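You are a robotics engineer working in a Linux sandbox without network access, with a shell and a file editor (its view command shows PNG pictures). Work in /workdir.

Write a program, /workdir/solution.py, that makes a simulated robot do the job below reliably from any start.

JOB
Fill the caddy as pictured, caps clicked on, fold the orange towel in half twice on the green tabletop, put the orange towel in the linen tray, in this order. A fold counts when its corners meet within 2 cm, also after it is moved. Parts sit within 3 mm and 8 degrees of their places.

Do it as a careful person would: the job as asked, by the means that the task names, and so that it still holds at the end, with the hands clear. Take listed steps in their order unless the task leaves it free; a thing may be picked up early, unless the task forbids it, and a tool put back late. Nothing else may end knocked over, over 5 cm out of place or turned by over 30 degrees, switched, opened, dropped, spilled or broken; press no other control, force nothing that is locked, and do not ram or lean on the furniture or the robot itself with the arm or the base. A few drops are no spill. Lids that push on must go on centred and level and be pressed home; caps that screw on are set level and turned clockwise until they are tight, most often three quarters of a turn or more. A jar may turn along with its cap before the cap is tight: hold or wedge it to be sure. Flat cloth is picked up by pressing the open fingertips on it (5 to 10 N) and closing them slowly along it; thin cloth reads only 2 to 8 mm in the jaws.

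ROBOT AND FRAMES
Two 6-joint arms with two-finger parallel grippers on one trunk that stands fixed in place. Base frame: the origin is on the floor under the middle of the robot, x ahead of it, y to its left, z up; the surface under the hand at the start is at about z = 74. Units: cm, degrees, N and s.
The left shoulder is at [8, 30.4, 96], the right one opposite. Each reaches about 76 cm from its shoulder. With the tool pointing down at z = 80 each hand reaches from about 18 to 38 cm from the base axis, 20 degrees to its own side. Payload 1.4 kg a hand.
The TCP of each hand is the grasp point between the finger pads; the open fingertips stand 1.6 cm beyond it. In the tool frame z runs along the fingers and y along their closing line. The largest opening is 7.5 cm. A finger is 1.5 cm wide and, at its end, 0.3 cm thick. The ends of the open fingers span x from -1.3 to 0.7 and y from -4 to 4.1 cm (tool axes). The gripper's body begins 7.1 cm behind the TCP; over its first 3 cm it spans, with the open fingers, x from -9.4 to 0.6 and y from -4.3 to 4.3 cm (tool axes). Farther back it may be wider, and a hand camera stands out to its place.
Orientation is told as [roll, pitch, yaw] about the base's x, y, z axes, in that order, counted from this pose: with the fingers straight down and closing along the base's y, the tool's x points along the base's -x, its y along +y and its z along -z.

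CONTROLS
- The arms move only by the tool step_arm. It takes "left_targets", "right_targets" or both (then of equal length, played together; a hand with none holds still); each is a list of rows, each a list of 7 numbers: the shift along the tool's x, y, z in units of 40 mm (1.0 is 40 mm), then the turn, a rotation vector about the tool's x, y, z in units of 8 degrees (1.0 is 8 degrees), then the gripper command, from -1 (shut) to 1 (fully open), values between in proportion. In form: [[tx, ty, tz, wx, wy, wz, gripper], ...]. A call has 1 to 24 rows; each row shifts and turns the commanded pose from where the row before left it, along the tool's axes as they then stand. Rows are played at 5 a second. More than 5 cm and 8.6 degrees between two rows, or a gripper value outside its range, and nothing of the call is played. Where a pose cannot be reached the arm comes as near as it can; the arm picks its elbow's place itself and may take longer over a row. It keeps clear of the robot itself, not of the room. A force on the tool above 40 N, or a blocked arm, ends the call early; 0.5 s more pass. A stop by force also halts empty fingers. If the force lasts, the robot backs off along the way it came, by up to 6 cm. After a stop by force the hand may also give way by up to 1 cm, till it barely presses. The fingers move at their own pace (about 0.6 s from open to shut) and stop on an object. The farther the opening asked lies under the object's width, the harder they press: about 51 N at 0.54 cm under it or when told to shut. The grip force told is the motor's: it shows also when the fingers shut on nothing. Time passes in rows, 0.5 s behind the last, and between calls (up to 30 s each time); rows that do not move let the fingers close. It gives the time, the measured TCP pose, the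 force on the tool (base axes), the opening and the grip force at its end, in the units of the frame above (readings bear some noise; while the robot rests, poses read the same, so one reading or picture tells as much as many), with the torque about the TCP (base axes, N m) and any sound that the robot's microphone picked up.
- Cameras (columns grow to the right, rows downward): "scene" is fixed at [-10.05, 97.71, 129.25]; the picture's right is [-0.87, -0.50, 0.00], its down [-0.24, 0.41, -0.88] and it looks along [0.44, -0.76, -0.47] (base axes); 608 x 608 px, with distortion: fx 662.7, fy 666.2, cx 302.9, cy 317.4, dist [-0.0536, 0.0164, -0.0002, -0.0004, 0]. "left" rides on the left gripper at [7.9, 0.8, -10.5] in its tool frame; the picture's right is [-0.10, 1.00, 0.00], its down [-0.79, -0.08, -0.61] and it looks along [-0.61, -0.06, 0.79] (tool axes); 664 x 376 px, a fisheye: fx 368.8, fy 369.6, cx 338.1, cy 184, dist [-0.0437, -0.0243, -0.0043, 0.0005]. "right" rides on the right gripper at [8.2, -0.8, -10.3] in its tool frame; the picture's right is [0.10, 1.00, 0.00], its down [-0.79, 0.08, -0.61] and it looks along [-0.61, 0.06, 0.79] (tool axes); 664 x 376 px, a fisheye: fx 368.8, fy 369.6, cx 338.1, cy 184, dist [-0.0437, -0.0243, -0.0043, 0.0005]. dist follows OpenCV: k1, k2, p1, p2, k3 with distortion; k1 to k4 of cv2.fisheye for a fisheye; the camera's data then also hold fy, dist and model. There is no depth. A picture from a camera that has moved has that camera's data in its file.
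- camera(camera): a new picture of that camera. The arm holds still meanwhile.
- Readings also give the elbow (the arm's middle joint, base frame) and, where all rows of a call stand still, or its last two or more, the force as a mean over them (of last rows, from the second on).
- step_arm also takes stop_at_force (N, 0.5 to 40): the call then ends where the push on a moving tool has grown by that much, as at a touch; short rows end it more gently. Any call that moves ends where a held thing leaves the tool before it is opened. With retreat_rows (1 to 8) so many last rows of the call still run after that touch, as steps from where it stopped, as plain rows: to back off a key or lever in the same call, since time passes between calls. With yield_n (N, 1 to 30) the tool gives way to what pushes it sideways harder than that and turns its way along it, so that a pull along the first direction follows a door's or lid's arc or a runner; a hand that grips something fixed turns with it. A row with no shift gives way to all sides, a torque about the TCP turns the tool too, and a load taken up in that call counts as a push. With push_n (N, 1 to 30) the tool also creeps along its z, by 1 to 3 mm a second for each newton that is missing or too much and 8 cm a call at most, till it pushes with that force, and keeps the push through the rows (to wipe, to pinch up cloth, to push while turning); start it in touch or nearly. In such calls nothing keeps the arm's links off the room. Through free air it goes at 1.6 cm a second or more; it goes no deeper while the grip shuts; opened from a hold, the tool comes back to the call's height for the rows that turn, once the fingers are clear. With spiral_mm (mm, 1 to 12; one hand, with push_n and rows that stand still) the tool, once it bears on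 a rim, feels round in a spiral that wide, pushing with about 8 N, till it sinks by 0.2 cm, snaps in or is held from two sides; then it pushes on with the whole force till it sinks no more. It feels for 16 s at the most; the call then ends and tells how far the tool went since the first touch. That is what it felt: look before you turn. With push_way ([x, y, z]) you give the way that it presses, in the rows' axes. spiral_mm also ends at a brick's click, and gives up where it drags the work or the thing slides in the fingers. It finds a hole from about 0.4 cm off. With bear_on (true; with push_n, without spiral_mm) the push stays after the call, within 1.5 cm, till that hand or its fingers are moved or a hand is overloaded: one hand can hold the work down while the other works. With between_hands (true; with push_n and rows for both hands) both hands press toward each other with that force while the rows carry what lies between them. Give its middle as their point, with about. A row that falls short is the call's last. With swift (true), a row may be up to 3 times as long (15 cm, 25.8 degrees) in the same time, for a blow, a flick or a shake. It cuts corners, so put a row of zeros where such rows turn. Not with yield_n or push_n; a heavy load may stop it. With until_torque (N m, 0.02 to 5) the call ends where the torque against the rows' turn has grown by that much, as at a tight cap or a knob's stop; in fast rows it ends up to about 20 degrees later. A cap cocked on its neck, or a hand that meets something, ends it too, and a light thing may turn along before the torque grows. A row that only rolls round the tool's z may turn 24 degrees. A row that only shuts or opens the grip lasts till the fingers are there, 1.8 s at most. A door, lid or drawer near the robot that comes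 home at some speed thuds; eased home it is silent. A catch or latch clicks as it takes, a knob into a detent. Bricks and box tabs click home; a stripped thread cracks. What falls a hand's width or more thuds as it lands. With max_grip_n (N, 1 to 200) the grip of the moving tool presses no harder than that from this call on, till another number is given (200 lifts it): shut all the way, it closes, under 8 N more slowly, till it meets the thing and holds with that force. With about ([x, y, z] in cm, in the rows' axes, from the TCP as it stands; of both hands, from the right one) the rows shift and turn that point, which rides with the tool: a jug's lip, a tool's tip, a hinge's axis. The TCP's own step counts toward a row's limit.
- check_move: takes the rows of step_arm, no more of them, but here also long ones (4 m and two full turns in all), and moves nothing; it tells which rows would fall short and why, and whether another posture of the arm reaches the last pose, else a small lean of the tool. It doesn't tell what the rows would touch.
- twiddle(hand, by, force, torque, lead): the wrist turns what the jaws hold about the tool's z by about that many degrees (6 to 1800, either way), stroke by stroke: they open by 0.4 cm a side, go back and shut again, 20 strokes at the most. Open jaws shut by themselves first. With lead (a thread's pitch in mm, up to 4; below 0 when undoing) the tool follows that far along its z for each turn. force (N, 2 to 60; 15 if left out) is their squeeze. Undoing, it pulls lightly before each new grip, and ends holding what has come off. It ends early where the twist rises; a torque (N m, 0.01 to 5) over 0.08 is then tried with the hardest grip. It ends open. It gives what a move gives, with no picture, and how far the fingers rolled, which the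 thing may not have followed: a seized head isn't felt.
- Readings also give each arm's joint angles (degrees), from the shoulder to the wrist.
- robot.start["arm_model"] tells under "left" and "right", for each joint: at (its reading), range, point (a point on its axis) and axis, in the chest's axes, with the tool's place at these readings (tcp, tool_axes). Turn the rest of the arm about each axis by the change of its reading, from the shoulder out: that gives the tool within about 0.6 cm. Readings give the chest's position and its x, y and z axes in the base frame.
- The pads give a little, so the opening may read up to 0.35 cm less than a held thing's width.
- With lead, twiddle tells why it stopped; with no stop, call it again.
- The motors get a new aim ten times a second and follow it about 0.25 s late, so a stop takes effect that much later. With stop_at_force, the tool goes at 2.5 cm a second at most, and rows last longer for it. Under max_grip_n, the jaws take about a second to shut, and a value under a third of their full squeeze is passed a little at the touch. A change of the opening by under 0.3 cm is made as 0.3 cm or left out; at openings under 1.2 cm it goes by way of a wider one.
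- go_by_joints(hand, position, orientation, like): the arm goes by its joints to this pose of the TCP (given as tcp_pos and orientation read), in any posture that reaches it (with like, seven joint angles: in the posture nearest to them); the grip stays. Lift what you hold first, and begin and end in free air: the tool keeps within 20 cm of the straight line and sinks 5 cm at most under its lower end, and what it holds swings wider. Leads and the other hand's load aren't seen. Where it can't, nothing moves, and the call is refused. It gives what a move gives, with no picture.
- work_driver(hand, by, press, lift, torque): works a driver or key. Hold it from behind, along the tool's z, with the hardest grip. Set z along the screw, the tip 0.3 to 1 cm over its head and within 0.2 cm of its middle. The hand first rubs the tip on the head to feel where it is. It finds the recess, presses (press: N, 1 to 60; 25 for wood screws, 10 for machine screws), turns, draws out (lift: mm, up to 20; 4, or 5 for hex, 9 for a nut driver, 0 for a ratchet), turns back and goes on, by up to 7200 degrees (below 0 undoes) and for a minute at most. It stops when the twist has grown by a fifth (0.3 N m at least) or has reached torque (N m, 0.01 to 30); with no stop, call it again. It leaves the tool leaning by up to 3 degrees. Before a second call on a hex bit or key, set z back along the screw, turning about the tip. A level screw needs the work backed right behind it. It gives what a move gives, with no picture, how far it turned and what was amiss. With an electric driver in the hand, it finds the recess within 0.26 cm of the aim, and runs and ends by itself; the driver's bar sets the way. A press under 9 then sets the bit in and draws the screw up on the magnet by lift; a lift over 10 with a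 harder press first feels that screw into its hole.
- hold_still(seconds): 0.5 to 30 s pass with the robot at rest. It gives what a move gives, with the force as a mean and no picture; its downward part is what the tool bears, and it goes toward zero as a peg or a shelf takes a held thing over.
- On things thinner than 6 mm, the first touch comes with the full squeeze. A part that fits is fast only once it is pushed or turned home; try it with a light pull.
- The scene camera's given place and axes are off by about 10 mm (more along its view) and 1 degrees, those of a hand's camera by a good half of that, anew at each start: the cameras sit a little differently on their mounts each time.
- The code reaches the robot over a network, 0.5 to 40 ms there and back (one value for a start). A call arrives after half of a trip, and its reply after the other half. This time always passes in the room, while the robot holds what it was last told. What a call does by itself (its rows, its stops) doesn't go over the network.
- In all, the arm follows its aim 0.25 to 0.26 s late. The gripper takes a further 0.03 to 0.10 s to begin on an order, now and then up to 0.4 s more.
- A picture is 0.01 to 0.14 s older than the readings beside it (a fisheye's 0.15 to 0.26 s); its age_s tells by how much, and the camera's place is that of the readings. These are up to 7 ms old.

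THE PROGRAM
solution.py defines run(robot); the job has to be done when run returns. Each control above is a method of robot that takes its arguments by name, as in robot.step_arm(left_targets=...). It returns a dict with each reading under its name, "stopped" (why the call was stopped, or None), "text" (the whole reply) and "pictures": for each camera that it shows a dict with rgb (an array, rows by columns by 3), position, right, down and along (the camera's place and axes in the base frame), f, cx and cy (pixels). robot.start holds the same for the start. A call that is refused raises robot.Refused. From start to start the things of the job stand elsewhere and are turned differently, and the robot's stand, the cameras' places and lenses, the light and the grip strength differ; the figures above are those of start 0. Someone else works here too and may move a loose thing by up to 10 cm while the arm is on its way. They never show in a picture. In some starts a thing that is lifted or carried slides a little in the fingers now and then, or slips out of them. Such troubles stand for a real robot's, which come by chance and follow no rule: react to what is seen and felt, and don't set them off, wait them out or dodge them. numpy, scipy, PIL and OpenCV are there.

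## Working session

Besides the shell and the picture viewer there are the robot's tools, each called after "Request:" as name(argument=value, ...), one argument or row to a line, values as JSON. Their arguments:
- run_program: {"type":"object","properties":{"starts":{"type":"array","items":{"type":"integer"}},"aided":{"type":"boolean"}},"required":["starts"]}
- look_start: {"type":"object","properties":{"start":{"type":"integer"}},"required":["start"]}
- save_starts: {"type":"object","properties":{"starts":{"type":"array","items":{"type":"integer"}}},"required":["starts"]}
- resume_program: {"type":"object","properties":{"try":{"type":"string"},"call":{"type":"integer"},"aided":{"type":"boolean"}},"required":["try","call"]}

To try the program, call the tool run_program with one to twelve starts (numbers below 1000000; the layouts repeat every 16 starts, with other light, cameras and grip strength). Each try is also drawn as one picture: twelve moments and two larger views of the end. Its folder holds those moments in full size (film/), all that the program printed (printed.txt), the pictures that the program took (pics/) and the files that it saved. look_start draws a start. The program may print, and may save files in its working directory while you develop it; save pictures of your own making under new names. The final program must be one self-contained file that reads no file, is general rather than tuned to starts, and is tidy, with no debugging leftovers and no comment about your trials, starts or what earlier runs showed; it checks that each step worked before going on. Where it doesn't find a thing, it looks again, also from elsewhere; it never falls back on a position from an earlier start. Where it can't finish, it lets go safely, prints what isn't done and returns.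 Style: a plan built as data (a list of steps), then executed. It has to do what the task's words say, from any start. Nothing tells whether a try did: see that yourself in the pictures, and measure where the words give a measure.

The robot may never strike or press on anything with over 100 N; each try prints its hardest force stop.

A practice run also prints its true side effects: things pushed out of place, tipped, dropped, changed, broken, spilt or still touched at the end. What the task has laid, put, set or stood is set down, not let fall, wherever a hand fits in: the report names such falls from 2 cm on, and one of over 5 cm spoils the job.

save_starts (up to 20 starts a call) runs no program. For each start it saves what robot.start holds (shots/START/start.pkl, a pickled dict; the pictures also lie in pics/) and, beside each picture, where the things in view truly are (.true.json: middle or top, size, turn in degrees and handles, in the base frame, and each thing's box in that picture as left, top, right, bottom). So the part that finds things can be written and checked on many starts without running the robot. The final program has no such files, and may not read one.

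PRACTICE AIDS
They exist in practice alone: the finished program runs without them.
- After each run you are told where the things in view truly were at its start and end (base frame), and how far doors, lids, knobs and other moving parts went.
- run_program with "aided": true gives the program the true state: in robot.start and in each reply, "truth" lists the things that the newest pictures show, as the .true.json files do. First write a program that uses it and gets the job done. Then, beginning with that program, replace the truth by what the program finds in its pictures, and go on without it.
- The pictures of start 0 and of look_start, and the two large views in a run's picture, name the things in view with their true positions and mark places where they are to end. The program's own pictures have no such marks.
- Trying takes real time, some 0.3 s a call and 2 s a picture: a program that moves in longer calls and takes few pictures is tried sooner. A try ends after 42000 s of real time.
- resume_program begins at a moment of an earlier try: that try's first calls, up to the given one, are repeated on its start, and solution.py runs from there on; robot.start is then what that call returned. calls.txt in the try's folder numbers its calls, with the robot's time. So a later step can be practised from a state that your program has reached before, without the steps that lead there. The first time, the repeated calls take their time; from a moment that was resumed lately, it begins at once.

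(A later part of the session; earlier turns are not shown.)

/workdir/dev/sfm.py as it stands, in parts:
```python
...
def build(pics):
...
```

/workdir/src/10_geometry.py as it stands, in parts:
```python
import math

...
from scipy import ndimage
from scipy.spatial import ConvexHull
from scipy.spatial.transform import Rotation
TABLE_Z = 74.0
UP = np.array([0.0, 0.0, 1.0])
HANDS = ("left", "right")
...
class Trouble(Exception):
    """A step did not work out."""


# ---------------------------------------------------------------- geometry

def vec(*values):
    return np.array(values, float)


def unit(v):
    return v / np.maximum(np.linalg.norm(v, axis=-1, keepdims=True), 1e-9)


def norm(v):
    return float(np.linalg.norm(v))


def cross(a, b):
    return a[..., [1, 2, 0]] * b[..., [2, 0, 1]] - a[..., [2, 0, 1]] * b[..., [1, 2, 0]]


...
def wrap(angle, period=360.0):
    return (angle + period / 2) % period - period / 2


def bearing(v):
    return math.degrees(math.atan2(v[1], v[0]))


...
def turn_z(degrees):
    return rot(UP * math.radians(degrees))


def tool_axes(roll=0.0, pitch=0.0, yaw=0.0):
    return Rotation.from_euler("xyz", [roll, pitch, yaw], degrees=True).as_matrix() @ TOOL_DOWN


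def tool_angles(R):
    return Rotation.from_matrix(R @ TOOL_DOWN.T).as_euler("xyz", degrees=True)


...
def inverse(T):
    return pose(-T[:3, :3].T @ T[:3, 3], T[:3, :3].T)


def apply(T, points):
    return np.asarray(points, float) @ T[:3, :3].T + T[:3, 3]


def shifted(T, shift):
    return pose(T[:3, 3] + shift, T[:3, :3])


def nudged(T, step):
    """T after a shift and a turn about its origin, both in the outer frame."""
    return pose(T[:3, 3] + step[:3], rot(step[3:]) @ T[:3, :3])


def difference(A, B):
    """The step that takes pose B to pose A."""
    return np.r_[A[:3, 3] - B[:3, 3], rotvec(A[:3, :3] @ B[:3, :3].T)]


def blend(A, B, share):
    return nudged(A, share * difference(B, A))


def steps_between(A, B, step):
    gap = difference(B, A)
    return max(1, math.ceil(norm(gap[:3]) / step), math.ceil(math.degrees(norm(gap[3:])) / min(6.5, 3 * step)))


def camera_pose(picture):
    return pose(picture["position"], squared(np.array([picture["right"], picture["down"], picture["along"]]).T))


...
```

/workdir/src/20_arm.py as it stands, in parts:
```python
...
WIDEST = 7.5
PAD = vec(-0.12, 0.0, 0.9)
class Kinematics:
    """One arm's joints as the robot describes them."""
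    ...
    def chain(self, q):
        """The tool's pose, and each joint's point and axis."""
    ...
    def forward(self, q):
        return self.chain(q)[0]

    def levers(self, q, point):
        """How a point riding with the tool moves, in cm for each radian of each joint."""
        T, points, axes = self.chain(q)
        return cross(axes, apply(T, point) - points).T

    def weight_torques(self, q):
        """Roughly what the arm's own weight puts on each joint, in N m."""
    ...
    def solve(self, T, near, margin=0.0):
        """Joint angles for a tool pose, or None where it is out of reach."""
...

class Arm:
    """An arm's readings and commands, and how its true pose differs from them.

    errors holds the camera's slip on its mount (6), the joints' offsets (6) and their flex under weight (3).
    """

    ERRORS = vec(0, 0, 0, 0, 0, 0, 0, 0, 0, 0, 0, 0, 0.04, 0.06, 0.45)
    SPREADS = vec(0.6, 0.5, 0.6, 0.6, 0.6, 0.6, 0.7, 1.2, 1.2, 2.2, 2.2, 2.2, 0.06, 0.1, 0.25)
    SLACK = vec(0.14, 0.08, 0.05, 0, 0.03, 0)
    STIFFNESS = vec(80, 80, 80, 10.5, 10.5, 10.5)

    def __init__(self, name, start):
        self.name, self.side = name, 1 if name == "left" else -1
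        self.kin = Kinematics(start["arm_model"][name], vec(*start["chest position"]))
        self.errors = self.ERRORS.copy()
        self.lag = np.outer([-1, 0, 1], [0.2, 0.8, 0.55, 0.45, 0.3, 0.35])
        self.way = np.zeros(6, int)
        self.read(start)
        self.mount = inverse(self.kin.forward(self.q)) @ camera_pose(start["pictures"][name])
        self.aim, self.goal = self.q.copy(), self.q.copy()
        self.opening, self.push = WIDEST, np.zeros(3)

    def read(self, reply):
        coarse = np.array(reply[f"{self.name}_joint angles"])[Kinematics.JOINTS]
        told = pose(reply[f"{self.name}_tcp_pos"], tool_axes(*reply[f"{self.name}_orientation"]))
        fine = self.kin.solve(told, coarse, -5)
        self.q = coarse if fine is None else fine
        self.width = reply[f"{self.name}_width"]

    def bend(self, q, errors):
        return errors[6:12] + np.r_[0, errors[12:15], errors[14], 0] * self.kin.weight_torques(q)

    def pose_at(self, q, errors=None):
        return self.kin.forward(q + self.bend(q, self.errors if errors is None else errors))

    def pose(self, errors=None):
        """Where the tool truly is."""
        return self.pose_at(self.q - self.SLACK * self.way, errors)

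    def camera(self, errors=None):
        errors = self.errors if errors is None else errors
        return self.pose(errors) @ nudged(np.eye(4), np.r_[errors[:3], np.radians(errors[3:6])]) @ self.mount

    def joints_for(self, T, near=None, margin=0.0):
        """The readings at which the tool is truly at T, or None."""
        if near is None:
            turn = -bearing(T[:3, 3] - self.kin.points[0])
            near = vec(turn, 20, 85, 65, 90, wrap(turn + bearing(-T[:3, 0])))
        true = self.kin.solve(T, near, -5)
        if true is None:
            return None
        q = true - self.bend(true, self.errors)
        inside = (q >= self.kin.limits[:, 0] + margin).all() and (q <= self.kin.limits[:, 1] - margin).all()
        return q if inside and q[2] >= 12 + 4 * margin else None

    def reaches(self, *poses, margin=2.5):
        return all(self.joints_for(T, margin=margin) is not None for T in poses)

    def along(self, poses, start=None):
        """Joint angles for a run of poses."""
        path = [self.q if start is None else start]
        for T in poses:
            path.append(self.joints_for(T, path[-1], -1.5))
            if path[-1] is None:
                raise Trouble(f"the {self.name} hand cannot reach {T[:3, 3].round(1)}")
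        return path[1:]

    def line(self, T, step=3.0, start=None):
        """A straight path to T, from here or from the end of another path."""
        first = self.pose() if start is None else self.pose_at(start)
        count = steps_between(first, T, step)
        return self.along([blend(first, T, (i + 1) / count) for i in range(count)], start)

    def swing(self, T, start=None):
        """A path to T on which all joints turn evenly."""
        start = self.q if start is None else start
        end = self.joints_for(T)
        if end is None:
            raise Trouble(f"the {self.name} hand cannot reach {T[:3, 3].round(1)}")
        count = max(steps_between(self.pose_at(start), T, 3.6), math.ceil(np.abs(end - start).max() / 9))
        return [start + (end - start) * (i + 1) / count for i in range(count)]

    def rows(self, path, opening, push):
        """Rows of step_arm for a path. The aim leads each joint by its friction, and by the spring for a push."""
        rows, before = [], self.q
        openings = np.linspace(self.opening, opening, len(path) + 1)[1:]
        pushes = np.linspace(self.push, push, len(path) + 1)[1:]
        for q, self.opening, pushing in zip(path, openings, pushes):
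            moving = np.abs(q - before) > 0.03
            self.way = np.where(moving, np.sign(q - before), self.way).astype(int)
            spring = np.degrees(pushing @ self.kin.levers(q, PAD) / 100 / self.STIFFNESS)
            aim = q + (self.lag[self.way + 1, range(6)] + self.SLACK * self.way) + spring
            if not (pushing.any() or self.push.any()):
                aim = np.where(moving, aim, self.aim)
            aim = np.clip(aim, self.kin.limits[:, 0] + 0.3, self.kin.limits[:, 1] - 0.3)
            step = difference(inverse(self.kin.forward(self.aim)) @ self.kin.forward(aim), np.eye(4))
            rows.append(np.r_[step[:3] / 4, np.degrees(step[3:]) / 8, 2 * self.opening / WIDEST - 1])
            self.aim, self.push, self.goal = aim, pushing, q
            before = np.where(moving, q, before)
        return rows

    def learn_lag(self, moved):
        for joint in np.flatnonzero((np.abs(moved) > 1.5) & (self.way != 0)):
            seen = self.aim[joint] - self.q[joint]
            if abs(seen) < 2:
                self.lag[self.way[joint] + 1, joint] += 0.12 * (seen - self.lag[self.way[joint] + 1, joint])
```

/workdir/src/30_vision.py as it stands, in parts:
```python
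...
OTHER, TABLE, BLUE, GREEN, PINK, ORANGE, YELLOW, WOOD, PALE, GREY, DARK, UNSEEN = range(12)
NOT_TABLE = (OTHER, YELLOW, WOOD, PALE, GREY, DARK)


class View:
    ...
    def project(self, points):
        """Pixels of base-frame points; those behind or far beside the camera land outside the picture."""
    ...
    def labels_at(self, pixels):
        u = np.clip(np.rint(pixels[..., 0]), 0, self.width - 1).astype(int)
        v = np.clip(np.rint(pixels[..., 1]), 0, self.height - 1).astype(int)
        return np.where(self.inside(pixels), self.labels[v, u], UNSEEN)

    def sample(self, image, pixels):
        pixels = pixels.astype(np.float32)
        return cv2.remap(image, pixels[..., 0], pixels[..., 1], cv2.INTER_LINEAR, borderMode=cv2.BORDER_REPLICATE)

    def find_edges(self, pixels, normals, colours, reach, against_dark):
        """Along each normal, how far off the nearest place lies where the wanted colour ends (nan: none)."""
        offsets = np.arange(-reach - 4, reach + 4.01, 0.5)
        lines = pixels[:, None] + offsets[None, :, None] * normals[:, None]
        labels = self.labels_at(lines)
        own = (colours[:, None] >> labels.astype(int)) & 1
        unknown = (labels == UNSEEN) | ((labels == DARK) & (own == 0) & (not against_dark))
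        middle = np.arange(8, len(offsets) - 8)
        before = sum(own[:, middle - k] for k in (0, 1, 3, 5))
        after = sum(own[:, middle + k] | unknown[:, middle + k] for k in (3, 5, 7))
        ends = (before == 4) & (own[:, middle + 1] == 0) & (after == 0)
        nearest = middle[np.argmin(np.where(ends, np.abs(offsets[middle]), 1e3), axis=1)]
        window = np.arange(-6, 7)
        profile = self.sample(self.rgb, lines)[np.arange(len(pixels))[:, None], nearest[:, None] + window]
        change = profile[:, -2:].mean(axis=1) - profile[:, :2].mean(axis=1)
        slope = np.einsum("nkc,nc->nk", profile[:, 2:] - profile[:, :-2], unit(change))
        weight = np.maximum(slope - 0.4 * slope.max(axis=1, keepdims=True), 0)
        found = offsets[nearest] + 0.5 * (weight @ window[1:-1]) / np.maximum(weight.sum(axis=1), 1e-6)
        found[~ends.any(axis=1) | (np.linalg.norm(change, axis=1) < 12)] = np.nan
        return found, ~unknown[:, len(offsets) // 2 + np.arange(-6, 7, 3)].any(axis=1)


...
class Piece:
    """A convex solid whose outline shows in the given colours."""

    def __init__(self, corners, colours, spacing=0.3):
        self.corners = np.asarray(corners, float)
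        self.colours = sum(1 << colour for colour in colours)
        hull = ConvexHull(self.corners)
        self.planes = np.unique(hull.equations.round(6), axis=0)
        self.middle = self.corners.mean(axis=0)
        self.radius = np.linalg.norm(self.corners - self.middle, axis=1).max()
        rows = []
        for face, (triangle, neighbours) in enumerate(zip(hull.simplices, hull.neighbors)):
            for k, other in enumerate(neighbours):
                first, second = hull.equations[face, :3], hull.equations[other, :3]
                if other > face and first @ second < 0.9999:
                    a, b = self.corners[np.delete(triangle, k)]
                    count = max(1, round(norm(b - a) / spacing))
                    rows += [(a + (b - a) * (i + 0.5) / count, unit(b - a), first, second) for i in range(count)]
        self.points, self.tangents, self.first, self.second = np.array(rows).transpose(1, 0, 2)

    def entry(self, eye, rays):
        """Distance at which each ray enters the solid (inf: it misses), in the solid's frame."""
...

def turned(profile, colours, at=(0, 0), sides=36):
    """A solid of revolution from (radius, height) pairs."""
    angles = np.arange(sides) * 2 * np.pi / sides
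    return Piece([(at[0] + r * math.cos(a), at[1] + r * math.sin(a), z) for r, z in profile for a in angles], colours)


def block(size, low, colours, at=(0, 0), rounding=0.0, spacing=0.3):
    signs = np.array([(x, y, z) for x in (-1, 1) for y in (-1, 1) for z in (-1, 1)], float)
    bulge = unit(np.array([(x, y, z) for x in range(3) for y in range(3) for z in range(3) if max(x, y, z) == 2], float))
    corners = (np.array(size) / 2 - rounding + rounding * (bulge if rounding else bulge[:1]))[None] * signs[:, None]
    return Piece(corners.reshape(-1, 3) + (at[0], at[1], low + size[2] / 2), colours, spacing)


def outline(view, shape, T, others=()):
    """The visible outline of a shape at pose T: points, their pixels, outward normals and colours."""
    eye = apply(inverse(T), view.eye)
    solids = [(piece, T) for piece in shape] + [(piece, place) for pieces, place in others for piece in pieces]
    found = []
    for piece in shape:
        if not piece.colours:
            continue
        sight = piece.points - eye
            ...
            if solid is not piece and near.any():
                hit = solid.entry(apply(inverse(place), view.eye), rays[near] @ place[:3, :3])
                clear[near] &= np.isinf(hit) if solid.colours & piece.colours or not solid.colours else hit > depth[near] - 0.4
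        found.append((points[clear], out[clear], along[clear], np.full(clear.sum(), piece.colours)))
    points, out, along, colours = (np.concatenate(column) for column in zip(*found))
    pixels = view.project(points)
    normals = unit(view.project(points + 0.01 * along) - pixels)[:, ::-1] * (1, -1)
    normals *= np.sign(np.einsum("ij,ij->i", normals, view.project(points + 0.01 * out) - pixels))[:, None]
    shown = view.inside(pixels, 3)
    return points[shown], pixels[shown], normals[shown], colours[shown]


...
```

View /workdir/v/a.png

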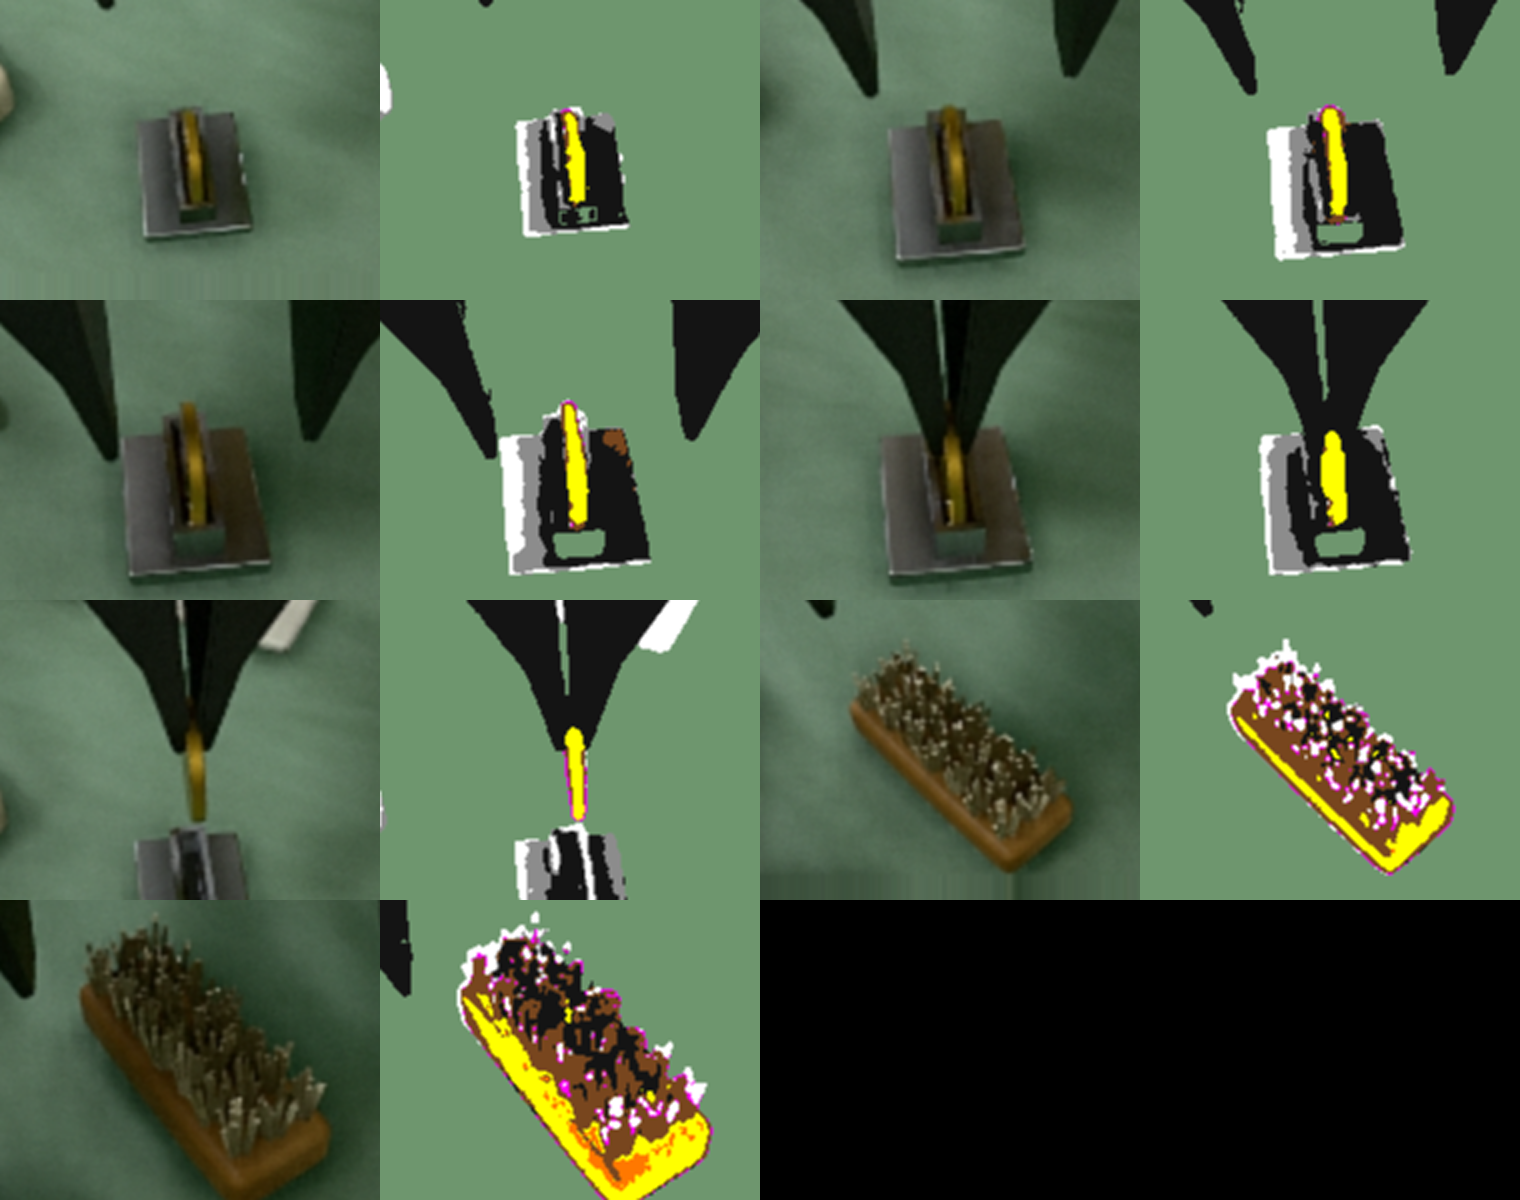

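```bash
cd /workdir && python3 - <<'E'
s=open('src/20_arm.py').read()
a=s.index('class Arm:')
s=s[:a]+'''class Arm:
    """An arm's readings and commands, and how its true pose differs from them.

    errors holds the camera's slip on its mount (6), the joints' offsets (6), their flex under
    weight (3) and further offsets that hold only near the present posture (6).
    """

    ERRORS = np.r_[np.zeros(12), 0.04, 0.06, 0.45, np.zeros(6)]
    SPREADS = vec(0.6, 0.5, 0.6, 0.6, 0.6, 0.6, 0.7, 1.2, 1.2, 2.2, 2.2, 2.2, 0.06, 0.1, 0.25,
                  0.15, 0.15, 0.2, 0.4, 0.4, 0.4)
    SLACK = vec(0.14, 0.08, 0.05, 0, 0.03, 0)
    STIFFNESS = vec(80, 80, 80, 10.5, 10.5, 10.5)

    def __init__(self, name, start):
        self.name, self.side = name, 1 if name == "left" else -1
        self.kin = Kinematics(start["arm_model"][name], vec(*start["chest position"]))
        self.errors = self.ERRORS.copy()
        self.lag = np.outer([-1, 0, 1], [0.2, 0.8, 0.55, 0.45, 0.3, 0.35])
        self.read(start)
        self.mount = inverse(self.kin.forward(self.q)) @ camera_pose(start["pictures"][name])
        self.opening, self.travelled = WIDEST, 0.0
        self.restart(self.q)

    def restart(self, aim):
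        self.aim, self.goal = aim.copy(), aim.copy()
        self.way, self.lead, self.push = np.zeros(6, int), np.zeros(6), np.zeros(3)

    def read(self, reply):
        coarse = np.array(reply[f"{self.name}_joint angles"])[Kinematics.JOINTS]
        told = pose(reply[f"{self.name}_tcp_pos"], tool_axes(*reply[f"{self.name}_orientation"]))
        fine = self.kin.solve(told, coarse, -5)
        self.q = coarse if fine is None else fine
        self.width, self.force = reply[f"{self.name}_width"], vec(*reply[f"{self.name}_force"])

    def bend(self, q, errors):
        return errors[6:12] + errors[15:] + np.r_[0, errors[12:15], errors[14], 0] * self.kin.weight_torques(q)

    def pose_at(self, q, errors=None):
        return self.kin.forward(q + self.bend(q, self.errors if errors is None else errors))

    def pose(self, errors=None):
        """Where the tool truly is."""
        return self.pose_at(self.here, errors)

    @property
    def here(self):
        return self.q - self.SLACK * self.way

    def camera(self, errors=None):
        errors = self.errors if errors is None else errors
        return self.pose(errors) @ nudged(np.eye(4), np.r_[errors[:3], np.radians(errors[3:6])]) @ self.mount

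    def joints_for(self, T, near=None, margin=0.0):
        """The readings at which the tool is truly at T, or None."""
        if near is None:
            turn = -bearing(T[:3, 3] - self.kin.points[0])
            near = vec(turn, 20, 85, 65, 90, wrap(turn + bearing(-T[:3, 0])))
        true = self.kin.solve(T, near, -5)
        if true is None:
            return None
        q = true - self.bend(true - self.bend(true, self.errors), self.errors)
        inside = (q >= self.kin.limits[:, 0] + margin).all() and (q <= self.kin.limits[:, 1] - margin).all()
        return q if inside and q[2] >= 12 + 4 * margin else None

    def reaches(self, *poses, margin=2.5):
        return all(self.joints_for(T, margin=margin) is not None for T in poses)

    def along(self, poses, start=None):
        """Joint angles for a run of poses."""
        path = [self.here if start is None else start]
        for T in poses:
            path.append(self.joints_for(T, path[-1], -1.5))
            if path[-1] is None:
                raise Trouble(f"the {self.name} hand cannot reach {T[:3, 3].round(1)}")
        return path[1:]

    def line(self, T, step=3.0, start=None):
        """A straight path to T, from here or from the end of another path."""
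        first = self.pose() if start is None else self.pose_at(start)
        count = steps_between(first, T, step)
        return self.along([blend(first, T, (i + 1) / count) for i in range(count)], start)

    def swing(self, T, start=None):
        """A path to T on which all joints turn evenly."""
        start = self.here if start is None else start
        end = self.joints_for(T)
        if end is None:
            raise Trouble(f"the {self.name} hand cannot reach {T[:3, 3].round(1)}")
        count = max(steps_between(self.pose_at(start), T, 3.6), math.ceil(np.abs(end - start).max() / 9))
        return [start + (end - start) * (i + 1) / count for i in range(count)]

    def trimmed(self, T, point):
        """Joint angles that bring a point of the tool to its place at T without reversing a heavy joint."""
        now = self.pose()
        _, points, axes = self.kin.chain(self.here)
        weights = vec(1, 1, 0.6, 2.0, 2.0, 2.0)
        J = np.vstack([self.kin.levers(self.here, point), axes.T]) * weights[:, None] * math.pi / 180
        miss = np.r_[apply(T, point) - apply(now, point), difference(T, now)[3:]] * weights
        heavy = np.arange(6) < 3
        low, high = np.where(heavy & (self.way > 0), 0, -4.0), np.where(heavy & (self.way < 0), 0, 4.0)
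        return self.here + lsq_linear(np.vstack([J, 0.02 * np.eye(6)]), np.r_[miss, np.zeros(6)], (low, high)).x

    def aims(self, path, push):
        """Where to aim the joints along a path: ahead by their friction, and by their spring for a push."""
        aims, before, aim = [], self.here, self.aim
        for q, pushing in zip(path, np.linspace(self.push, push, len(path) + 1)[1:]):
            moving = np.abs(q - before) > 0.025
            way = np.where(moving, np.sign(q - before), self.way).astype(int)
            self.lead = np.where(way == self.way, self.lead, self.lag[way + 1, range(6)])
            spring = np.degrees(pushing @ self.kin.levers(q, PAD) / 100 / self.STIFFNESS)
            wanted = q + self.SLACK * way + self.lead + spring
            aim = wanted if pushing.any() or self.push.any() else np.where(moving, wanted, aim)
            aims.append(np.clip(aim, self.kin.limits[:, 0] + 0.3, self.kin.limits[:, 1] - 0.3))
            self.way, self.push, self.goal, before = way, pushing, q, np.where(moving, q, before)
        return aims

    def row(self, aim, opening):
        step = difference(inverse(self.kin.forward(self.aim)) @ self.kin.forward(aim), np.eye(4))
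        self.aim, self.opening = aim, opening
        return np.r_[step[:3] / 4, np.degrees(step[3:]) / 8, np.clip(2 * opening / WIDEST - 1, -1, 1)].tolist()

    def learn_lag(self, moved):
        """Note how far each joint has stayed behind its aim."""
        seen, usual = self.aim - self.q, self.lag[self.way + 1, range(6)]
        self.lead = np.clip(seen, usual - 0.9, usual + 0.9)
        for joint in np.flatnonzero((np.abs(moved) > 1.5) & (self.way != 0)):
            self.lag[self.way[joint] + 1, joint] += 0.12 * (self.lead[joint] - usual[joint])


class Rig:
    """Moves the robot."""

    def __init__(self, robot):
        self.robot, self.heard = robot, ""
        self.arms = self.left, self.right = [Arm(name, robot.start) for name in HANDS]

    def take(self, reply):
        self.heard += str(reply.get("sound") or "")
        for arm in self.arms:
            before = arm.q
            arm.read(reply)
            arm.travelled += norm(arm.q - before)

    def settle(self, arm, rise=0.0):
        """Give the arm a known aim again: where it stands, or just above."""
        for lift in (rise, 0.0, 1.0, 3.0):
            T = shifted(arm.kin.forward(arm.q), lift * UP)
            aim = arm.kin.solve(T, arm.q, 0.3)
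            if aim is None:
                continue
            try:
                self.take(self.robot.go_by_joints(hand=arm.name, position=T[:3, 3].tolist(),
                                                  orientation=tool_angles(T[:3, :3]).tolist()))
            except self.robot.Refused:
                continue
            return arm.restart(aim)
        arm.restart(arm.q)

    def play(self, paths, opening=None, push=(0, 0, 0), rest=0, **options):
        """Run the arms along their paths, while the jaws go to an opening and the push grows to a force."""
        count = max(len(path) for path in paths.values())
        began = {arm: arm.q for arm in paths}
        plans = {}
        for arm, path in paths.items():
            aims = arm.aims(list(path) + [path[-1]] * (count - len(path)), vec(*push))
            openings = np.linspace(arm.opening, arm.opening if opening is None else opening, count + 1)[1:]
            plans[arm] = list(zip(aims, openings))
        rows = {arm: [] for arm in paths}
        for i in range(count + rest):
            steps = {arm: (arm.aim, *plan[min(i, count - 1)]) for arm, plan in plans.items()}
            gaps = [difference(arm.kin.forward(aim), arm.kin.forward(old)) for arm, (old, aim, _) in steps.items()]
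            parts = max(1, *(math.ceil(max(norm(gap[:3]) / 4.6, math.degrees(norm(gap[3:])) / 8.0)) for gap in gaps))
            for arm, (old, aim, width) in steps.items():
                rows[arm] += [arm.row(old + (aim - old) * (k + 1) / parts, width) for k in range(parts)]
        for first in range(0, len(rows[arm]), 24):
            reply = self.robot.step_arm(**{f"{arm.name}_targets": rows[arm][first:first + 24] for arm in paths}, **options)
            self.take(reply)
            if reply["stopped"]:
                for arm in paths:
                    self.settle(arm)
                raise Stopped(reply["stopped"])
        for arm in paths:
            if not arm.push.any():
                arm.learn_lag(arm.q - began[arm])

    def move(self, arm, T, step=3.0, **options):
        self.play({arm: arm.line(T, step)}, **options)

    def set_jaws(self, arms, opening, rows=1, rest=1, **options):
        """Open or shut the jaws with the aims left as they are."""
        targets = {f"{arm.name}_targets": [arm.row(arm.aim, width) for width in
                                           [*np.linspace(arm.opening, opening, rows + 1)[1:], *[opening] * rest]]
                   for arm in arms}
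        self.take(self.robot.step_arm(**targets, **options))

    def trim(self, arm, T, point=PAD, within=0.04, tries=4):
        """Work off what friction has left of the way to T."""
        for _ in range(tries):
            miss = apply(T, point) - apply(arm.pose(), point)
            if norm(miss * (1, 1, 0.3)) < within:
                break
            self.play({arm: [arm.trimmed(T, point)] if norm(miss) < 0.7 else arm.line(T, 1.0)})

    def travel(self, arm, T, level=90.0, opening=None, rest=2):
        """Go to T with the TCP no lower than the level on the way across."""
        now, path = arm.pose(), []
        if now[2, 3] < level - 0.5:
            path = arm.line(self.raised(arm, now, level))
        over = self.raised(arm, T, level)
        path += arm.swing(over, path[-1] if path else None)
        if over[2, 3] > T[2, 3]:
            path += arm.line(T, 2.5, path[-1])
        self.play({arm: path}, opening, rest=rest)

    @staticmethod
    def raised(arm, T, level):
        """A pose that the arm reaches straight above T, drawn in and leant if need be."""
        high = shifted(T, max(0.0, level - T[2, 3]) * UP)
        outward = unit((T[:3, 3] - arm.kin.points[0]) * (1, 1, 0))
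        for lean in range(0, 40, 4):
            leant = nudged(high, np.r_[0, 0, 0, math.radians(lean) * cross(outward, UP)])
            if arm.reaches(leant, margin=0.5):
                return leant
        return high
'''
open('src/20_arm.py','w').write(s)
s=open('src/10_geometry.py').read()
s=s.replace('from scipy.spatial import ConvexHull','from scipy.optimize import lsq_linear\nfrom scipy.spatial import ConvexHull')
s=s.replace('''    """A step did not work out."""
''','''    """A step did not work out."""


class Stopped(Trouble):
    """The robot ended a move early."""
''')
open('src/10_geometry.py','w').write(s)
E
cat > dev/build.sh <<'E'
#!/bin/bash
# dev/build.sh [dev files...] : src + extras -> solution.py
cd /workdir
python3 - "$@" <<'P'
import sys,glob
fs=sorted(glob.glob('src/*.py'))+sys.argv[1:]
open('solution.py','w').write('\n\n\n'.join(open(f).read().strip('\n') for f in fs)+'\n')
compile(open('solution.py').read(),'solution.py','exec')
P
E
chmod +x dev/build.sh
grep -n "sound" -r runs/*/printed.txt | head -3; python3 - <<'E'
import pickle
s=pickle.load(open('/workdir/shots/0/start.pkl','rb'));print(s.keys())
am,L=pickle.load(open('/workdir/runs/007_start13/log.pkl','rb'));print(L[21]['read'].keys(),L[21]['read']['text'])
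for h in ('left','right'): print(am[h]['range'])
E
```

```text
dict_keys(['stopped', 'text', 't', 'left_tcp_pos', 'left_orientation', 'left_force', 'left_ft_torque', 'left_width', 'left_gripper_force', 'left_joint angles', 'left_elbow', 'right_tcp_pos', 'right_orientation', 'right_force', 'right_ft_torque', 'right_width', 'right_gripper_force', 'right_joint angles', 'right_elbow', 'chest position', 'chest axes', 'pictures', 'arm_model'])
dict_keys(['stopped', 'text', 't', 'left_tcp_pos', 'left_orientation', 'left_force', 'left_mean force', 'left_ft_torque', 'left_width', 'left_gripper_force', 'left_joint angles', 'left_elbow', 'right_tcp_pos', 'right_orientation', 'right_force', 'right_mean force', 'right_ft_torque', 'right_width', 'right_gripper_force', 'right_joint angles', 'right_elbow', "left joints allow a turn about the tool's z of", 'chest position', 'chest axes']) t: 68.7
left_tcp_pos: [38.55, 24.31, 77.73]
left_orientation: [-0.4, -10.3, 32.7]
left_force: [0.7, -1.1, 0.8]
left_mean force: [-0.45, -0.34, 1.16]
left_ft_torque: [0.0, 0.06, 0.04]
left_width: 0.15
left_gripper_force: 24.0
left_joint angles: [8.2, 28.0, 0.0, 118.4, 25.5, 96.5, 40.5]
left_elbow: [20.28, 27.91, 119.27]
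right_tcp_pos: [27.97, -32.05, 100.01]
right_orientation: [0.0, -14.3, 30.0]
right_force: [2.2, 0.6, 2.3]
right_mean force: [2.48, 0.98, 1.74]
right_ft_torque: [-0.05, 0.06, -0.06]
right_width: 7.5
right_gripper_force: 0.1
right_joint angles: [-5.0, -14.0, 0.0, 111.3, 70.9, 81.9, -34.2]
right_elbow: [1.58, -29.61, 121.6]
left joints allow a turn about the tool's z of: [170.0, -70.0]
chest position: [0.0, -0.0, 96.01]
chest axes: [[1.0, 0.0, 0.0], [0.0, 1.0, 0.0], [0.0, 0.0, 1.0]]
[[-148.0, 173.0], [-88.0, 118.0], [0.0, 0.0], [2.0, 175.0], [-88.0, 88.0], [2.0, 178.0], [-118.0, 118.0]]
[[-148.0, 173.0], [-88.0, 118.0], [0.0, 0.0], [2.0, 175.0], [-88.0, 88.0], [2.0, 178.0], [-118.0, 118.0]]
```

```bash
cd /workdir && python3 - <<'E'
s=open('src/30_vision.py').read()
s=s.replace('''NOT_TABLE = (OTHER, YELLOW, WOOD, PALE, GREY, DARK)
''','')
s=s.replace('''    def sample(self, image, pixels):''','''    def cover(self, shape, T, grow=0):
        """The pixels that a shape takes up."""
        mask = np.zeros((self.height, self.width), np.uint8)
        for piece in shape:
            pixels = self.project(apply(T, piece.points))
            if self.inside(pixels, -30).any():
                cv2.fillConvexPoly(mask, cv2.convexHull(np.rint(pixels).astype(np.int32)), 1)
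        kernel = np.ones((2 * abs(grow) + 1,) * 2, np.uint8)
        return (cv2.dilate if grow > 0 else cv2.erode)(mask, kernel) > 0

    def showing(self, colours, labels=None):
        return (colours >> (self.labels if labels is None else labels).astype(int)) & 1 > 0

    def sample(self, image, pixels):''')
s=s.replace('''        own = (colours[:, None] >> labels.astype(int)) & 1
''','''        own = self.showing(colours[:, None], labels).astype(int)
''')
s=s.replace('''    def __init__(self, corners, colours, spacing=0.3):
        self.corners = np.asarray(corners, float)
''','''    def __init__(self, corners, colours, spacing=0.3, is_round=False):
        self.corners, self.is_round = np.asarray(corners, float), is_round
        self.low, self.high = self.corners.min(axis=0), self.corners.max(axis=0)
''')
s=s.replace('''

def turned(profile''','''
    def gap(self, points):
        """Distance of points from the upright column that holds the solid (below 0: inside)."""
        aside, half = np.abs(points - (self.low + self.high) / 2)[:, :2], (self.high - self.low)[:2] / 2
        over = np.linalg.norm(aside, axis=1, keepdims=True) - half[0] if self.is_round else aside - half
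        over = np.column_stack([over, points[:, 2] - self.high[2]])
        return np.linalg.norm(np.maximum(over, 0), axis=1) + np.minimum(over.max(axis=1), 0)


def turned(profile''')
s=s.replace('''    return Piece([(at[0] + r * math.cos(a), at[1] + r * math.sin(a), z) for r, z in profile for a in angles], colours)''',
'''    corners = [(at[0] + r * math.cos(a), at[1] + r * math.sin(a), z) for r, z in profile for a in angles]
    return Piece(corners, colours, is_round=True)''')
s=s.rstrip('\n')+'''


def on_table(x, y, yaw=0.0):
    return pose((x, y, TABLE_Z), turn_z(yaw))


def search(view, shape, centre, reach, yaws, slack=0.3):
    """Places on the table, as x, y and yaw, where the picture shows a shape's outline, best first."""
    axis = np.arange(-reach, reach + 0.01, 1.3 * slack)
    grid = np.stack(np.meshgrid(axis + centre[0], axis + centre[1], [TABLE_Z]), axis=-1).reshape(-1, 3)
    key = shape[-1]
    away = cv2.distanceTransform((~view.showing(key.colours)).astype(np.uint8), cv2.DIST_L2, 3)
    pixels, scales = view.project(grid + key.middle), view.focal[0] / np.linalg.norm(grid - view.eye, axis=1)
    near = view.sample(away, pixels.reshape(len(axis), -1, 2)).ravel() < 0.35 * key.radius * scales
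    seeds = near & view.inside(pixels) & (scales > 5)
    grid, scales = grid[seeds], scales[seeds]
    cells = np.unique(grid[:, :2] // 6, axis=0, return_inverse=True)[1].ravel()
    found = []
    for cell in np.unique(cells):
        places, scale = grid[cells == cell], scales[cells == cell].mean()
        middle = places.mean(axis=0)
        for yaw in yaws:
            points, _, normals, colours = outline(view, shape, pose(middle, turn_z(yaw)), whole=True)
            some = slice(None, None, 1 + len(points) // 48)
            pixels = view.project(points[some] + (places - middle)[:, None])
            inner, outer = (view.labels_at(pixels + sign * max(slack * scale, 2.0) * normals[some]) for sign in (-1, 1))
            seen = (inner != UNSEEN) & (outer != UNSEEN)
            borne = seen & view.showing(colours[some], inner) & ~view.showing(colours[some], outer)
            scores = borne.sum(axis=1) / np.maximum(seen.sum(axis=1), 0.7 * seen.shape[1] + 1e-6)
            scores = scores + 0.01 * np.array([scores[np.abs(places - p).max(axis=1) < 2 * slack].sum() for p in places])
            found.append((scores.max(), vec(*places[scores.argmax(), :2], yaw)))
    best = []
    for score, spot in sorted(found, key=lambda entry: -entry[0]):
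        if score > 0.42 and all(norm((spot - other)[:2]) > 1.5 for other in best):
            best.append(spot)
    return best[:4]
'''
s=s.replace('def outline(view, shape, T, others=()):','def outline(view, shape, T, others=(), whole=False):')
s=s.replace('shown = view.inside(pixels, 3)','shown = view.inside(pixels, 3) | whole')
s=s.replace('''            scores = scores + 0.01 * np.array([scores[np.abs(places - p).max(axis=1) < 2 * slack].sum() for p in places])
''','')
open('src/30_vision.py','w').write(s)
E
cat > src/35_things.py <<'E'
# ---------------------------------------------------------------- the things of the job

WHITE = (PALE, GREY)
METAL = (PALE, GREY, DARK, WOOD, OTHER, YELLOW)
FLOOR = 0.8
COLOURS = {"blue": BLUE, "green": GREEN, "pink": PINK}
RINGS = {"blue": (3.3, 7.19), "green": (3.3, 0.98), "pink": (3.3, -5.23)}
MUG_RING, SOAP_DISH, BRUSH_DISH, SLOT = (-3.0, 7.77), (-3.17, 1.63), (-3.17, -5.06), (3.23, -9.7)
COLLAR = 9.04


def bottle_shape(colour):
    return [turned([(1.85, 0), (1.89, 0.05), (1.89, 3.3)], [colour]),
            turned([(1.92, 3.3), (1.92, 7.08)], [PALE]),
            turned([(1.89, 7.08), (1.89, 7.71), (1.31, 8.48)], [colour]),
            turned([(1.34, 8.8), (1.34, COLLAR)], [colour]),
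            turned([(0.89, 8.48), (0.89, 10.04), (0.76, 10.2)], [colour])]


def cap_shape(colour):
    return [turned([(1.35, 0), (1.35, 1.87), (1.23, 2.0)], [colour])]


def ring_shape(colour, at=(0, 0)):
    return [turned([(2.365, FLOOR), (2.365, 3.37)], [colour], at)]


def disc(radius, thickness, colours):
    """A coin standing on its edge, its faces looking along y."""
    angles = np.arange(24) * np.pi / 12
    return Piece([(radius * math.sin(a), y, radius * (1 - math.cos(a))) for a in angles
                  for y in (-thickness / 2, thickness / 2)], colours, 0.15)


@functools.lru_cache(maxsize=64)
def finger_shape(width):
    """Both fingers in the tool's frame."""
    shape = []
    for side in (1, -1):
        def level(z, front, back, thickness):
            return [(front, side * width / 2, z), (front, side * (width / 2 + thickness), z),
                    (back, side * width / 2, z), (back, side * (width / 2 + 0.15), z)]

        tip, knee, root = level(1.65, 0.47, -0.71, 0.28), level(-0.62, 0.45, -2.49, 0.69), level(-3, 0.45, -3.93, 1.61)
        shape += [Piece(tip + knee, [DARK, GREY], 0.15), Piece(knee + root, [DARK, GREY], 0.15),
                  Piece(level(-2.9, 0.55, -4.03, 1.7) + level(-7, 1, -9, 3), [])]
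    return shape


MUG = [turned([(2.15, 0), (2.47, 6.95), (2.42, 7.0)], [YELLOW])]
SOAP = [block((3.4, 5.0, 2.17), 0, WHITE, rounding=0.51)]
BRISTLES = (2.2, 6.1, 1.35)
BRUSH = [block(BRISTLES, 1.15, []), block((2.4, 6.4, 1.2), 0, (WOOD, YELLOW, ORANGE, OTHER), rounding=0.3)]
ROUGH_BRUSH = [block((2.3, 6.2, 2.4), 0, METAL + (ORANGE,), rounding=0.3), block((1, 1, 0.5), 0.3, (WOOD, YELLOW))]
HOLDER = [block((2.7, 0.9, 2.4), 0.4, []), block((4.0, 3.0, 0.02), 0.38, METAL)]
ROUGH_HOLDER = [block((4.0, 3.0, 0.02), 0.38, METAL), block((1.5, 0.1, 1.5), 1.2, (YELLOW, WOOD))]
COIN = [disc(1.3, 0.22, (YELLOW, WOOD, OTHER))]
CADDY = [block((12.37, 21.6, 0.585), FLOOR - 0.585, WHITE, rounding=0.29),
         turned([(2.65, FLOOR), (2.65, 2.37)], WHITE, MUG_RING),
         block((4.15, 5.7, 0.87), FLOOR, WHITE, SOAP_DISH),
         block((3.15, 7.15, 0.87), FLOOR, WHITE, BRUSH_DISH),
         block((3.45, 1.0, 1.22), FLOOR, WHITE, SLOT)]
CADDY += [ring_shape(COLOURS[name], at)[0] for name, at in RINGS.items()]


class Thing:
    """Something to be found. It lies at a spot on the table, or rides on a holder: a hand or another thing."""

    def __init__(self, name, shape, period=0, rough=None):
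        self.name, self.shape, self.rough, self.period = name, shape, rough or shape, period
        self.spot, self.index, self.found = None, None, False
        self.holder, self.offset = None, None
        self.height = max(piece.high[2] for piece in shape)
        self.colours = functools.reduce(lambda a, b: a | b, [piece.colours for piece in shape + self.rough])

    def pose(self):
        return on_table(*self.spot) if self.holder is None else self.holder.pose() @ self.offset

    def put_on(self, holder, offset):
        self.holder, self.offset, self.found = holder, offset, True

    def lose(self):
        self.holder, self.offset, self.found = None, None, False


def job_things():
    things = [Thing("caddy", CADDY, 360)]
    things += [Thing(f"{name} bottle", bottle_shape(colour)) for name, colour in COLOURS.items()]
    things += [Thing("mug", MUG)]
    things += [Thing(f"{name} cap", cap_shape(colour)) for name, colour in COLOURS.items()]
    things += [Thing("soap", SOAP, 180), Thing("brush", BRUSH, 180, ROUGH_BRUSH),
               Thing("coin holder", HOLDER, 180, ROUGH_HOLDER), Thing("coin", COIN, 180)]
    return {thing.name: thing for thing in things}
E
sed -i 's/^import math$/import functools\nimport math/' src/10_geometry.py
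cat > dev/e7.py <<'E'
import time,pickle
np.set_printoptions(suppress=True,linewidth=200,precision=2)
def run(robot):
    rig=Rig(robot);L=[];l,r=rig.arms
    def pic(arm):
        p=robot.camera(camera=arm.name);p['arm']=arm.name;p['state']=dict(q=arm.q,way=arm.way,width=arm.width,travelled=arm.travelled);L.append(p)
    for a in rig.arms: rig.settle(a)
    def go(arm,x,y,z,pitch,yaw):
        T=pose((x,y,z),tool_axes(0,pitch,yaw));rig.travel(arm,T,94);print(arm.name,difference(arm.pose(),T)[:3],arm.aim-arm.q,arm.way);pic(arm)
    try:
        go(r,32,-8,96,-5,50);go(r,30,-14,98,-5,0);go(r,28,-33,100,-10,0)
        for p in ((36,28,96,0,0),(22,46,98,0,0),(23,14,98,0,0),(32,30,98,0,-70),(30,22,98,0,75)): go(l,*p)
        T=pose((40,30,92),tool_axes(0,-20,0))
        for d in ((0,0,0),(0.3,0,-0.5),(0,0.3,-1),(-.2,0,-1.3),(0,0,-2),(0,0,-2.3),(0,0,-2.6)):
            U=shifted(T,d)
            if d==(0,0,0): rig.move(l,shifted(U,2*UP));rig.move(l,U)
            for k in range(4):
                e=apply(U,(0,0,7))-apply(l.pose(),(0,0,7));print('  ',d,k,e,np.degrees(difference(U,l.pose())[3:]),l.aim-l.q,l.way)
                if norm(e*(1,1,.3))<0.04: break
                rig.trim(l,U,vec(0,0,7),tries=1)
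    finally: pickle.dump((robot.start,L),open('log.pkl','wb'))
E
dev/build.sh dev/e7.py
```

```text
(no output)
```

Request:
run_program(
  starts=[16],
  aided=true,
)

```text
start 16: the program ran to its end; ended at 46 s after 45 calls; force stops 0; side effects: none; picture: runs/009_start16/film.png
truly, at the start (base frame, cm): shampoo bottle middle [19.2, 56.8, 79.1], turned -134.0 degrees; shower gel bottle middle [36.9, 20.3, 79.1], turned 151.0 degrees; conditioner bottle middle [21.8, 31.2, 79.1], turned 36.0 degrees; tooth mug middle [19.0, 41.0, 77.5], turned -3.0 degrees; guest soap middle [34.1, 50.4, 75.1], turned -88.0 degrees; small nail brush middle [27.1, 49.6, 75.2], turned 32.0 degrees; shower coin middle [28.3, 24.3, 75.8], turned -100.0 degrees; blue bottle cap middle [29.1, 12.2, 75.0], turned 49.0 degrees; green bottle cap middle [44.3, 18.5, 75.0], turned 83.0 degrees; pink bottle cap middle [27.5, 37.0, 75.0], turned 96.0 degrees; orange towel middle [40.3, -12.3, 76.0], its own corners [[39.9, -6.4, 74.2], [48.2, -20.5, 74.3], [40.5, -25.2, 75.0], [33.3, 2.5, 74.3]], 26% lying open; green tabletop top [47.0, -1.0, 74.0], turned 90.0 degrees; kit basket top [37.0, -36.2, 74.4], turned -98.0 degrees; token holder middle [28.5, 24.2, 74.7], turned -100.0 degrees; linen tray middle [37.0, -36.2, 76.2], turned -98.0 degrees; shower caddy middle [45.0, 36.5, 75.7], turned -90.0 degrees
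truly, at the end (base frame, cm): shampoo bottle middle [19.2, 56.8, 79.1], turned -134.0 degrees; shower gel bottle middle [36.9, 20.3, 79.1], turned 151.0 degrees; conditioner bottle middle [21.8, 31.2, 79.1], turned 36.0 degrees; tooth mug middle [19.0, 41.0, 77.5], turned -3.0 degrees; guest soap middle [34.1, 50.4, 75.1], turned -88.0 degrees; small nail brush middle [27.1, 49.6, 75.2], turned 32.0 degrees; shower coin middle [28.3, 24.3, 75.8], turned -100.0 degrees; blue bottle cap middle [29.1, 12.2, 75.0], turned 49.0 degrees; green bottle cap middle [44.3, 18.5, 75.0], turned 83.0 degrees; pink bottle cap middle [27.5, 37.0, 75.0], turned 96.0 degrees; orange towel middle [40.3, -12.3, 76.0], its own corners [[39.9, -6.4, 74.2], [48.2, -20.5, 74.3], [40.5, -25.2, 75.0], [33.3, 2.5, 74.3]], 26% lying open; green tabletop top [47.0, -1.0, 74.0], turned 90.0 degrees; kit basket top [37.0, -36.2, 74.4], turned -98.0 degrees; shower caddy middle [45.0, 36.5, 75.7], turned -90.0 degrees; token holder middle [28.5, 24.2, 74.7], turned -100.0 degrees; linen tray middle [37.0, -36.2, 76.2], turned -98.0 degrees
-0.17] [-0.24  0.58  0.11  0.44 -0.38  0.18] [-1  1  1  1 -1  1]
   (0.3, 0, -0.5) 1 [-0.    0.03  0.08] [ 0.03  0.22 -0.05] [-0.31  0.5   0.03 -0.36  0.26 -0.49] [-1  1  1 -1  1 -1]
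   (0.3, 0, -0.5) 2 [-0.    0.01  0.09] [ 0.12  0.22 -0.12] [-0.25  0.5   0.02 -0.33  0.35 -0.57] [-1  1  1 -1  1 -1]
   (0, 0.3, -1) 0 [-0.3   0.31 -0.41] [ 0.12  0.22 -0.12] [-0.25  0.5   0.02 -0.33  0.35 -0.57] [-1  1  1 -1  1 -1]
   (0, 0.3, -1) 1 [-0.23  0.06 -0.18] [-0.06  0.23 -0.18] [-0.33  0.69  0.05 -0.01  0.34 -0.69] [-1  1  1 -1  1 -1]
   (0, 0.3, -1) 2 [ 0.01  0.02 -0.01] [-0.02 -0.27  0.13] [-0.31  0.58  0.22  0.27 -0.17 -0.48] [-1  1  1  1 -1 -1]
   (-0.2, 0, -1.3) 0 [-0.19 -0.28 -0.31] [-0.02 -0.27  0.13] [-0.31  0.58  0.22  0.27 -0.17 -0.48] [-1  1  1  1 -1 -1]
   (-0.2, 0, -1.3) 1 [-0.1  -0.05 -0.01] [ 0.63 -0.26 -0.03] [-0.25  0.61  0.13 -0.21 -0.22  0.31] [-1  1  1 -1 -1  1]
   (-0.2, 0, -1.3) 2 [ 0.21 -0.06  0.22] [ 0.54 -1.05  0.13] [-0.29  0.28  0.18  0.12 -0.41 -0.36] [-1  1  1  1 -1 -1]
   (-0.2, 0, -1.3) 3 [-0.22  0.02  0.17] [ 0.72 -0.17  0.  ] [-0.31  0.33  0.01  0.1  -0.4   0.26] [-1  1  1 -1 -1  1]
   (0, 0, -2) 0 [ 0.14 -0.07 -0.49] [ 0.59 -0.46 -0.05] [-0.25  0.33 -0.01  0.56  0.21 -0.48] [-1  1  1  1  1 -1]
   (0, 0, -2) 1 [-0.25 -0.06 -0.27] [ 0.54 -0.07  0.13] [-0.3   0.41  0.45 -0.61 -0.49 -0.42] [-1  1  1 -1 -1 -1]
   (0, 0, -2) 2 [-0.18 -0.05 -0.08] [ 0.82 -0.07  0.04] [-0.12  0.42  0.51 -0.34 -0.31  0.44] [-1  1  1 -1 -1  1]
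   (0, 0, -2) 3 [ 0.04 -0.08  0.07] [ 0.73 -0.46  0.3 ] [-0.1   0.37  0.42  0.51 -0.41 -0.19] [-1  1  1  1 -1 -1]
   (0, 0, -2.3) 0 [ 0.03  0.02 -0.16] [ 0.92 -0.46  0.27] [-0.14  0.3   0.33 -0.43 -0.42  0.44] [-1  1  1 -1 -1  1]
   (0, 0, -2.3) 1 [-0.15 -0.08 -0.09] [ 0.88 -0.07  0.16] [-0.01  0.35  0.4  -0.25  0.35  0.53] [-1  1  1 -1  1  1]
   (0, 0, -2.3) 2 [0.36 0.07 0.15] [ 1.01 -0.85  0.1 ] [-0.17  0.43  0.1   0.14 -0.43  0.29] [-1  1  1  1 -1  1]
   (0, 0, -2.3) 3 [-0.02 -0.1   0.12] [ 0.69 -0.26  0.09] [-0.11  0.28  0.19 -0.52  0.16 -0.36] [-1  1  1 -1  1 -1]
   (0, 0, -2.6) 0 [-0.02 -0.05 -0.19] [ 0.73 -0.26  0.3 ] [-0.15  0.29  0.21 -0.55 -0.44 -0.21] [-1  1  1 -1 -1 -1]
   (0, 0, -2.6) 1 [-0.18 -0.03 -0.19] [0.91 0.13 0.17] [-0.06  0.47  0.32 -0.42 -0.36  0.45] [-1  1  1 -1 -1  1]
   (0, 0, -2.6) 2 [-0.05  0.03  0.03] [ 1.01 -0.06  0.1 ] [-0.1   0.43  0.25 -0.23 -0.37  0.32] [-1  1  1 -1 -1  1]
   (0, 0, -2.6) 3 [0.19 0.   0.17] [ 0.78 -0.46  0.22] [-0.21  0.43  0.02  0.38  0.15 -0.41] [-1  1  1  1  1 -1]
```

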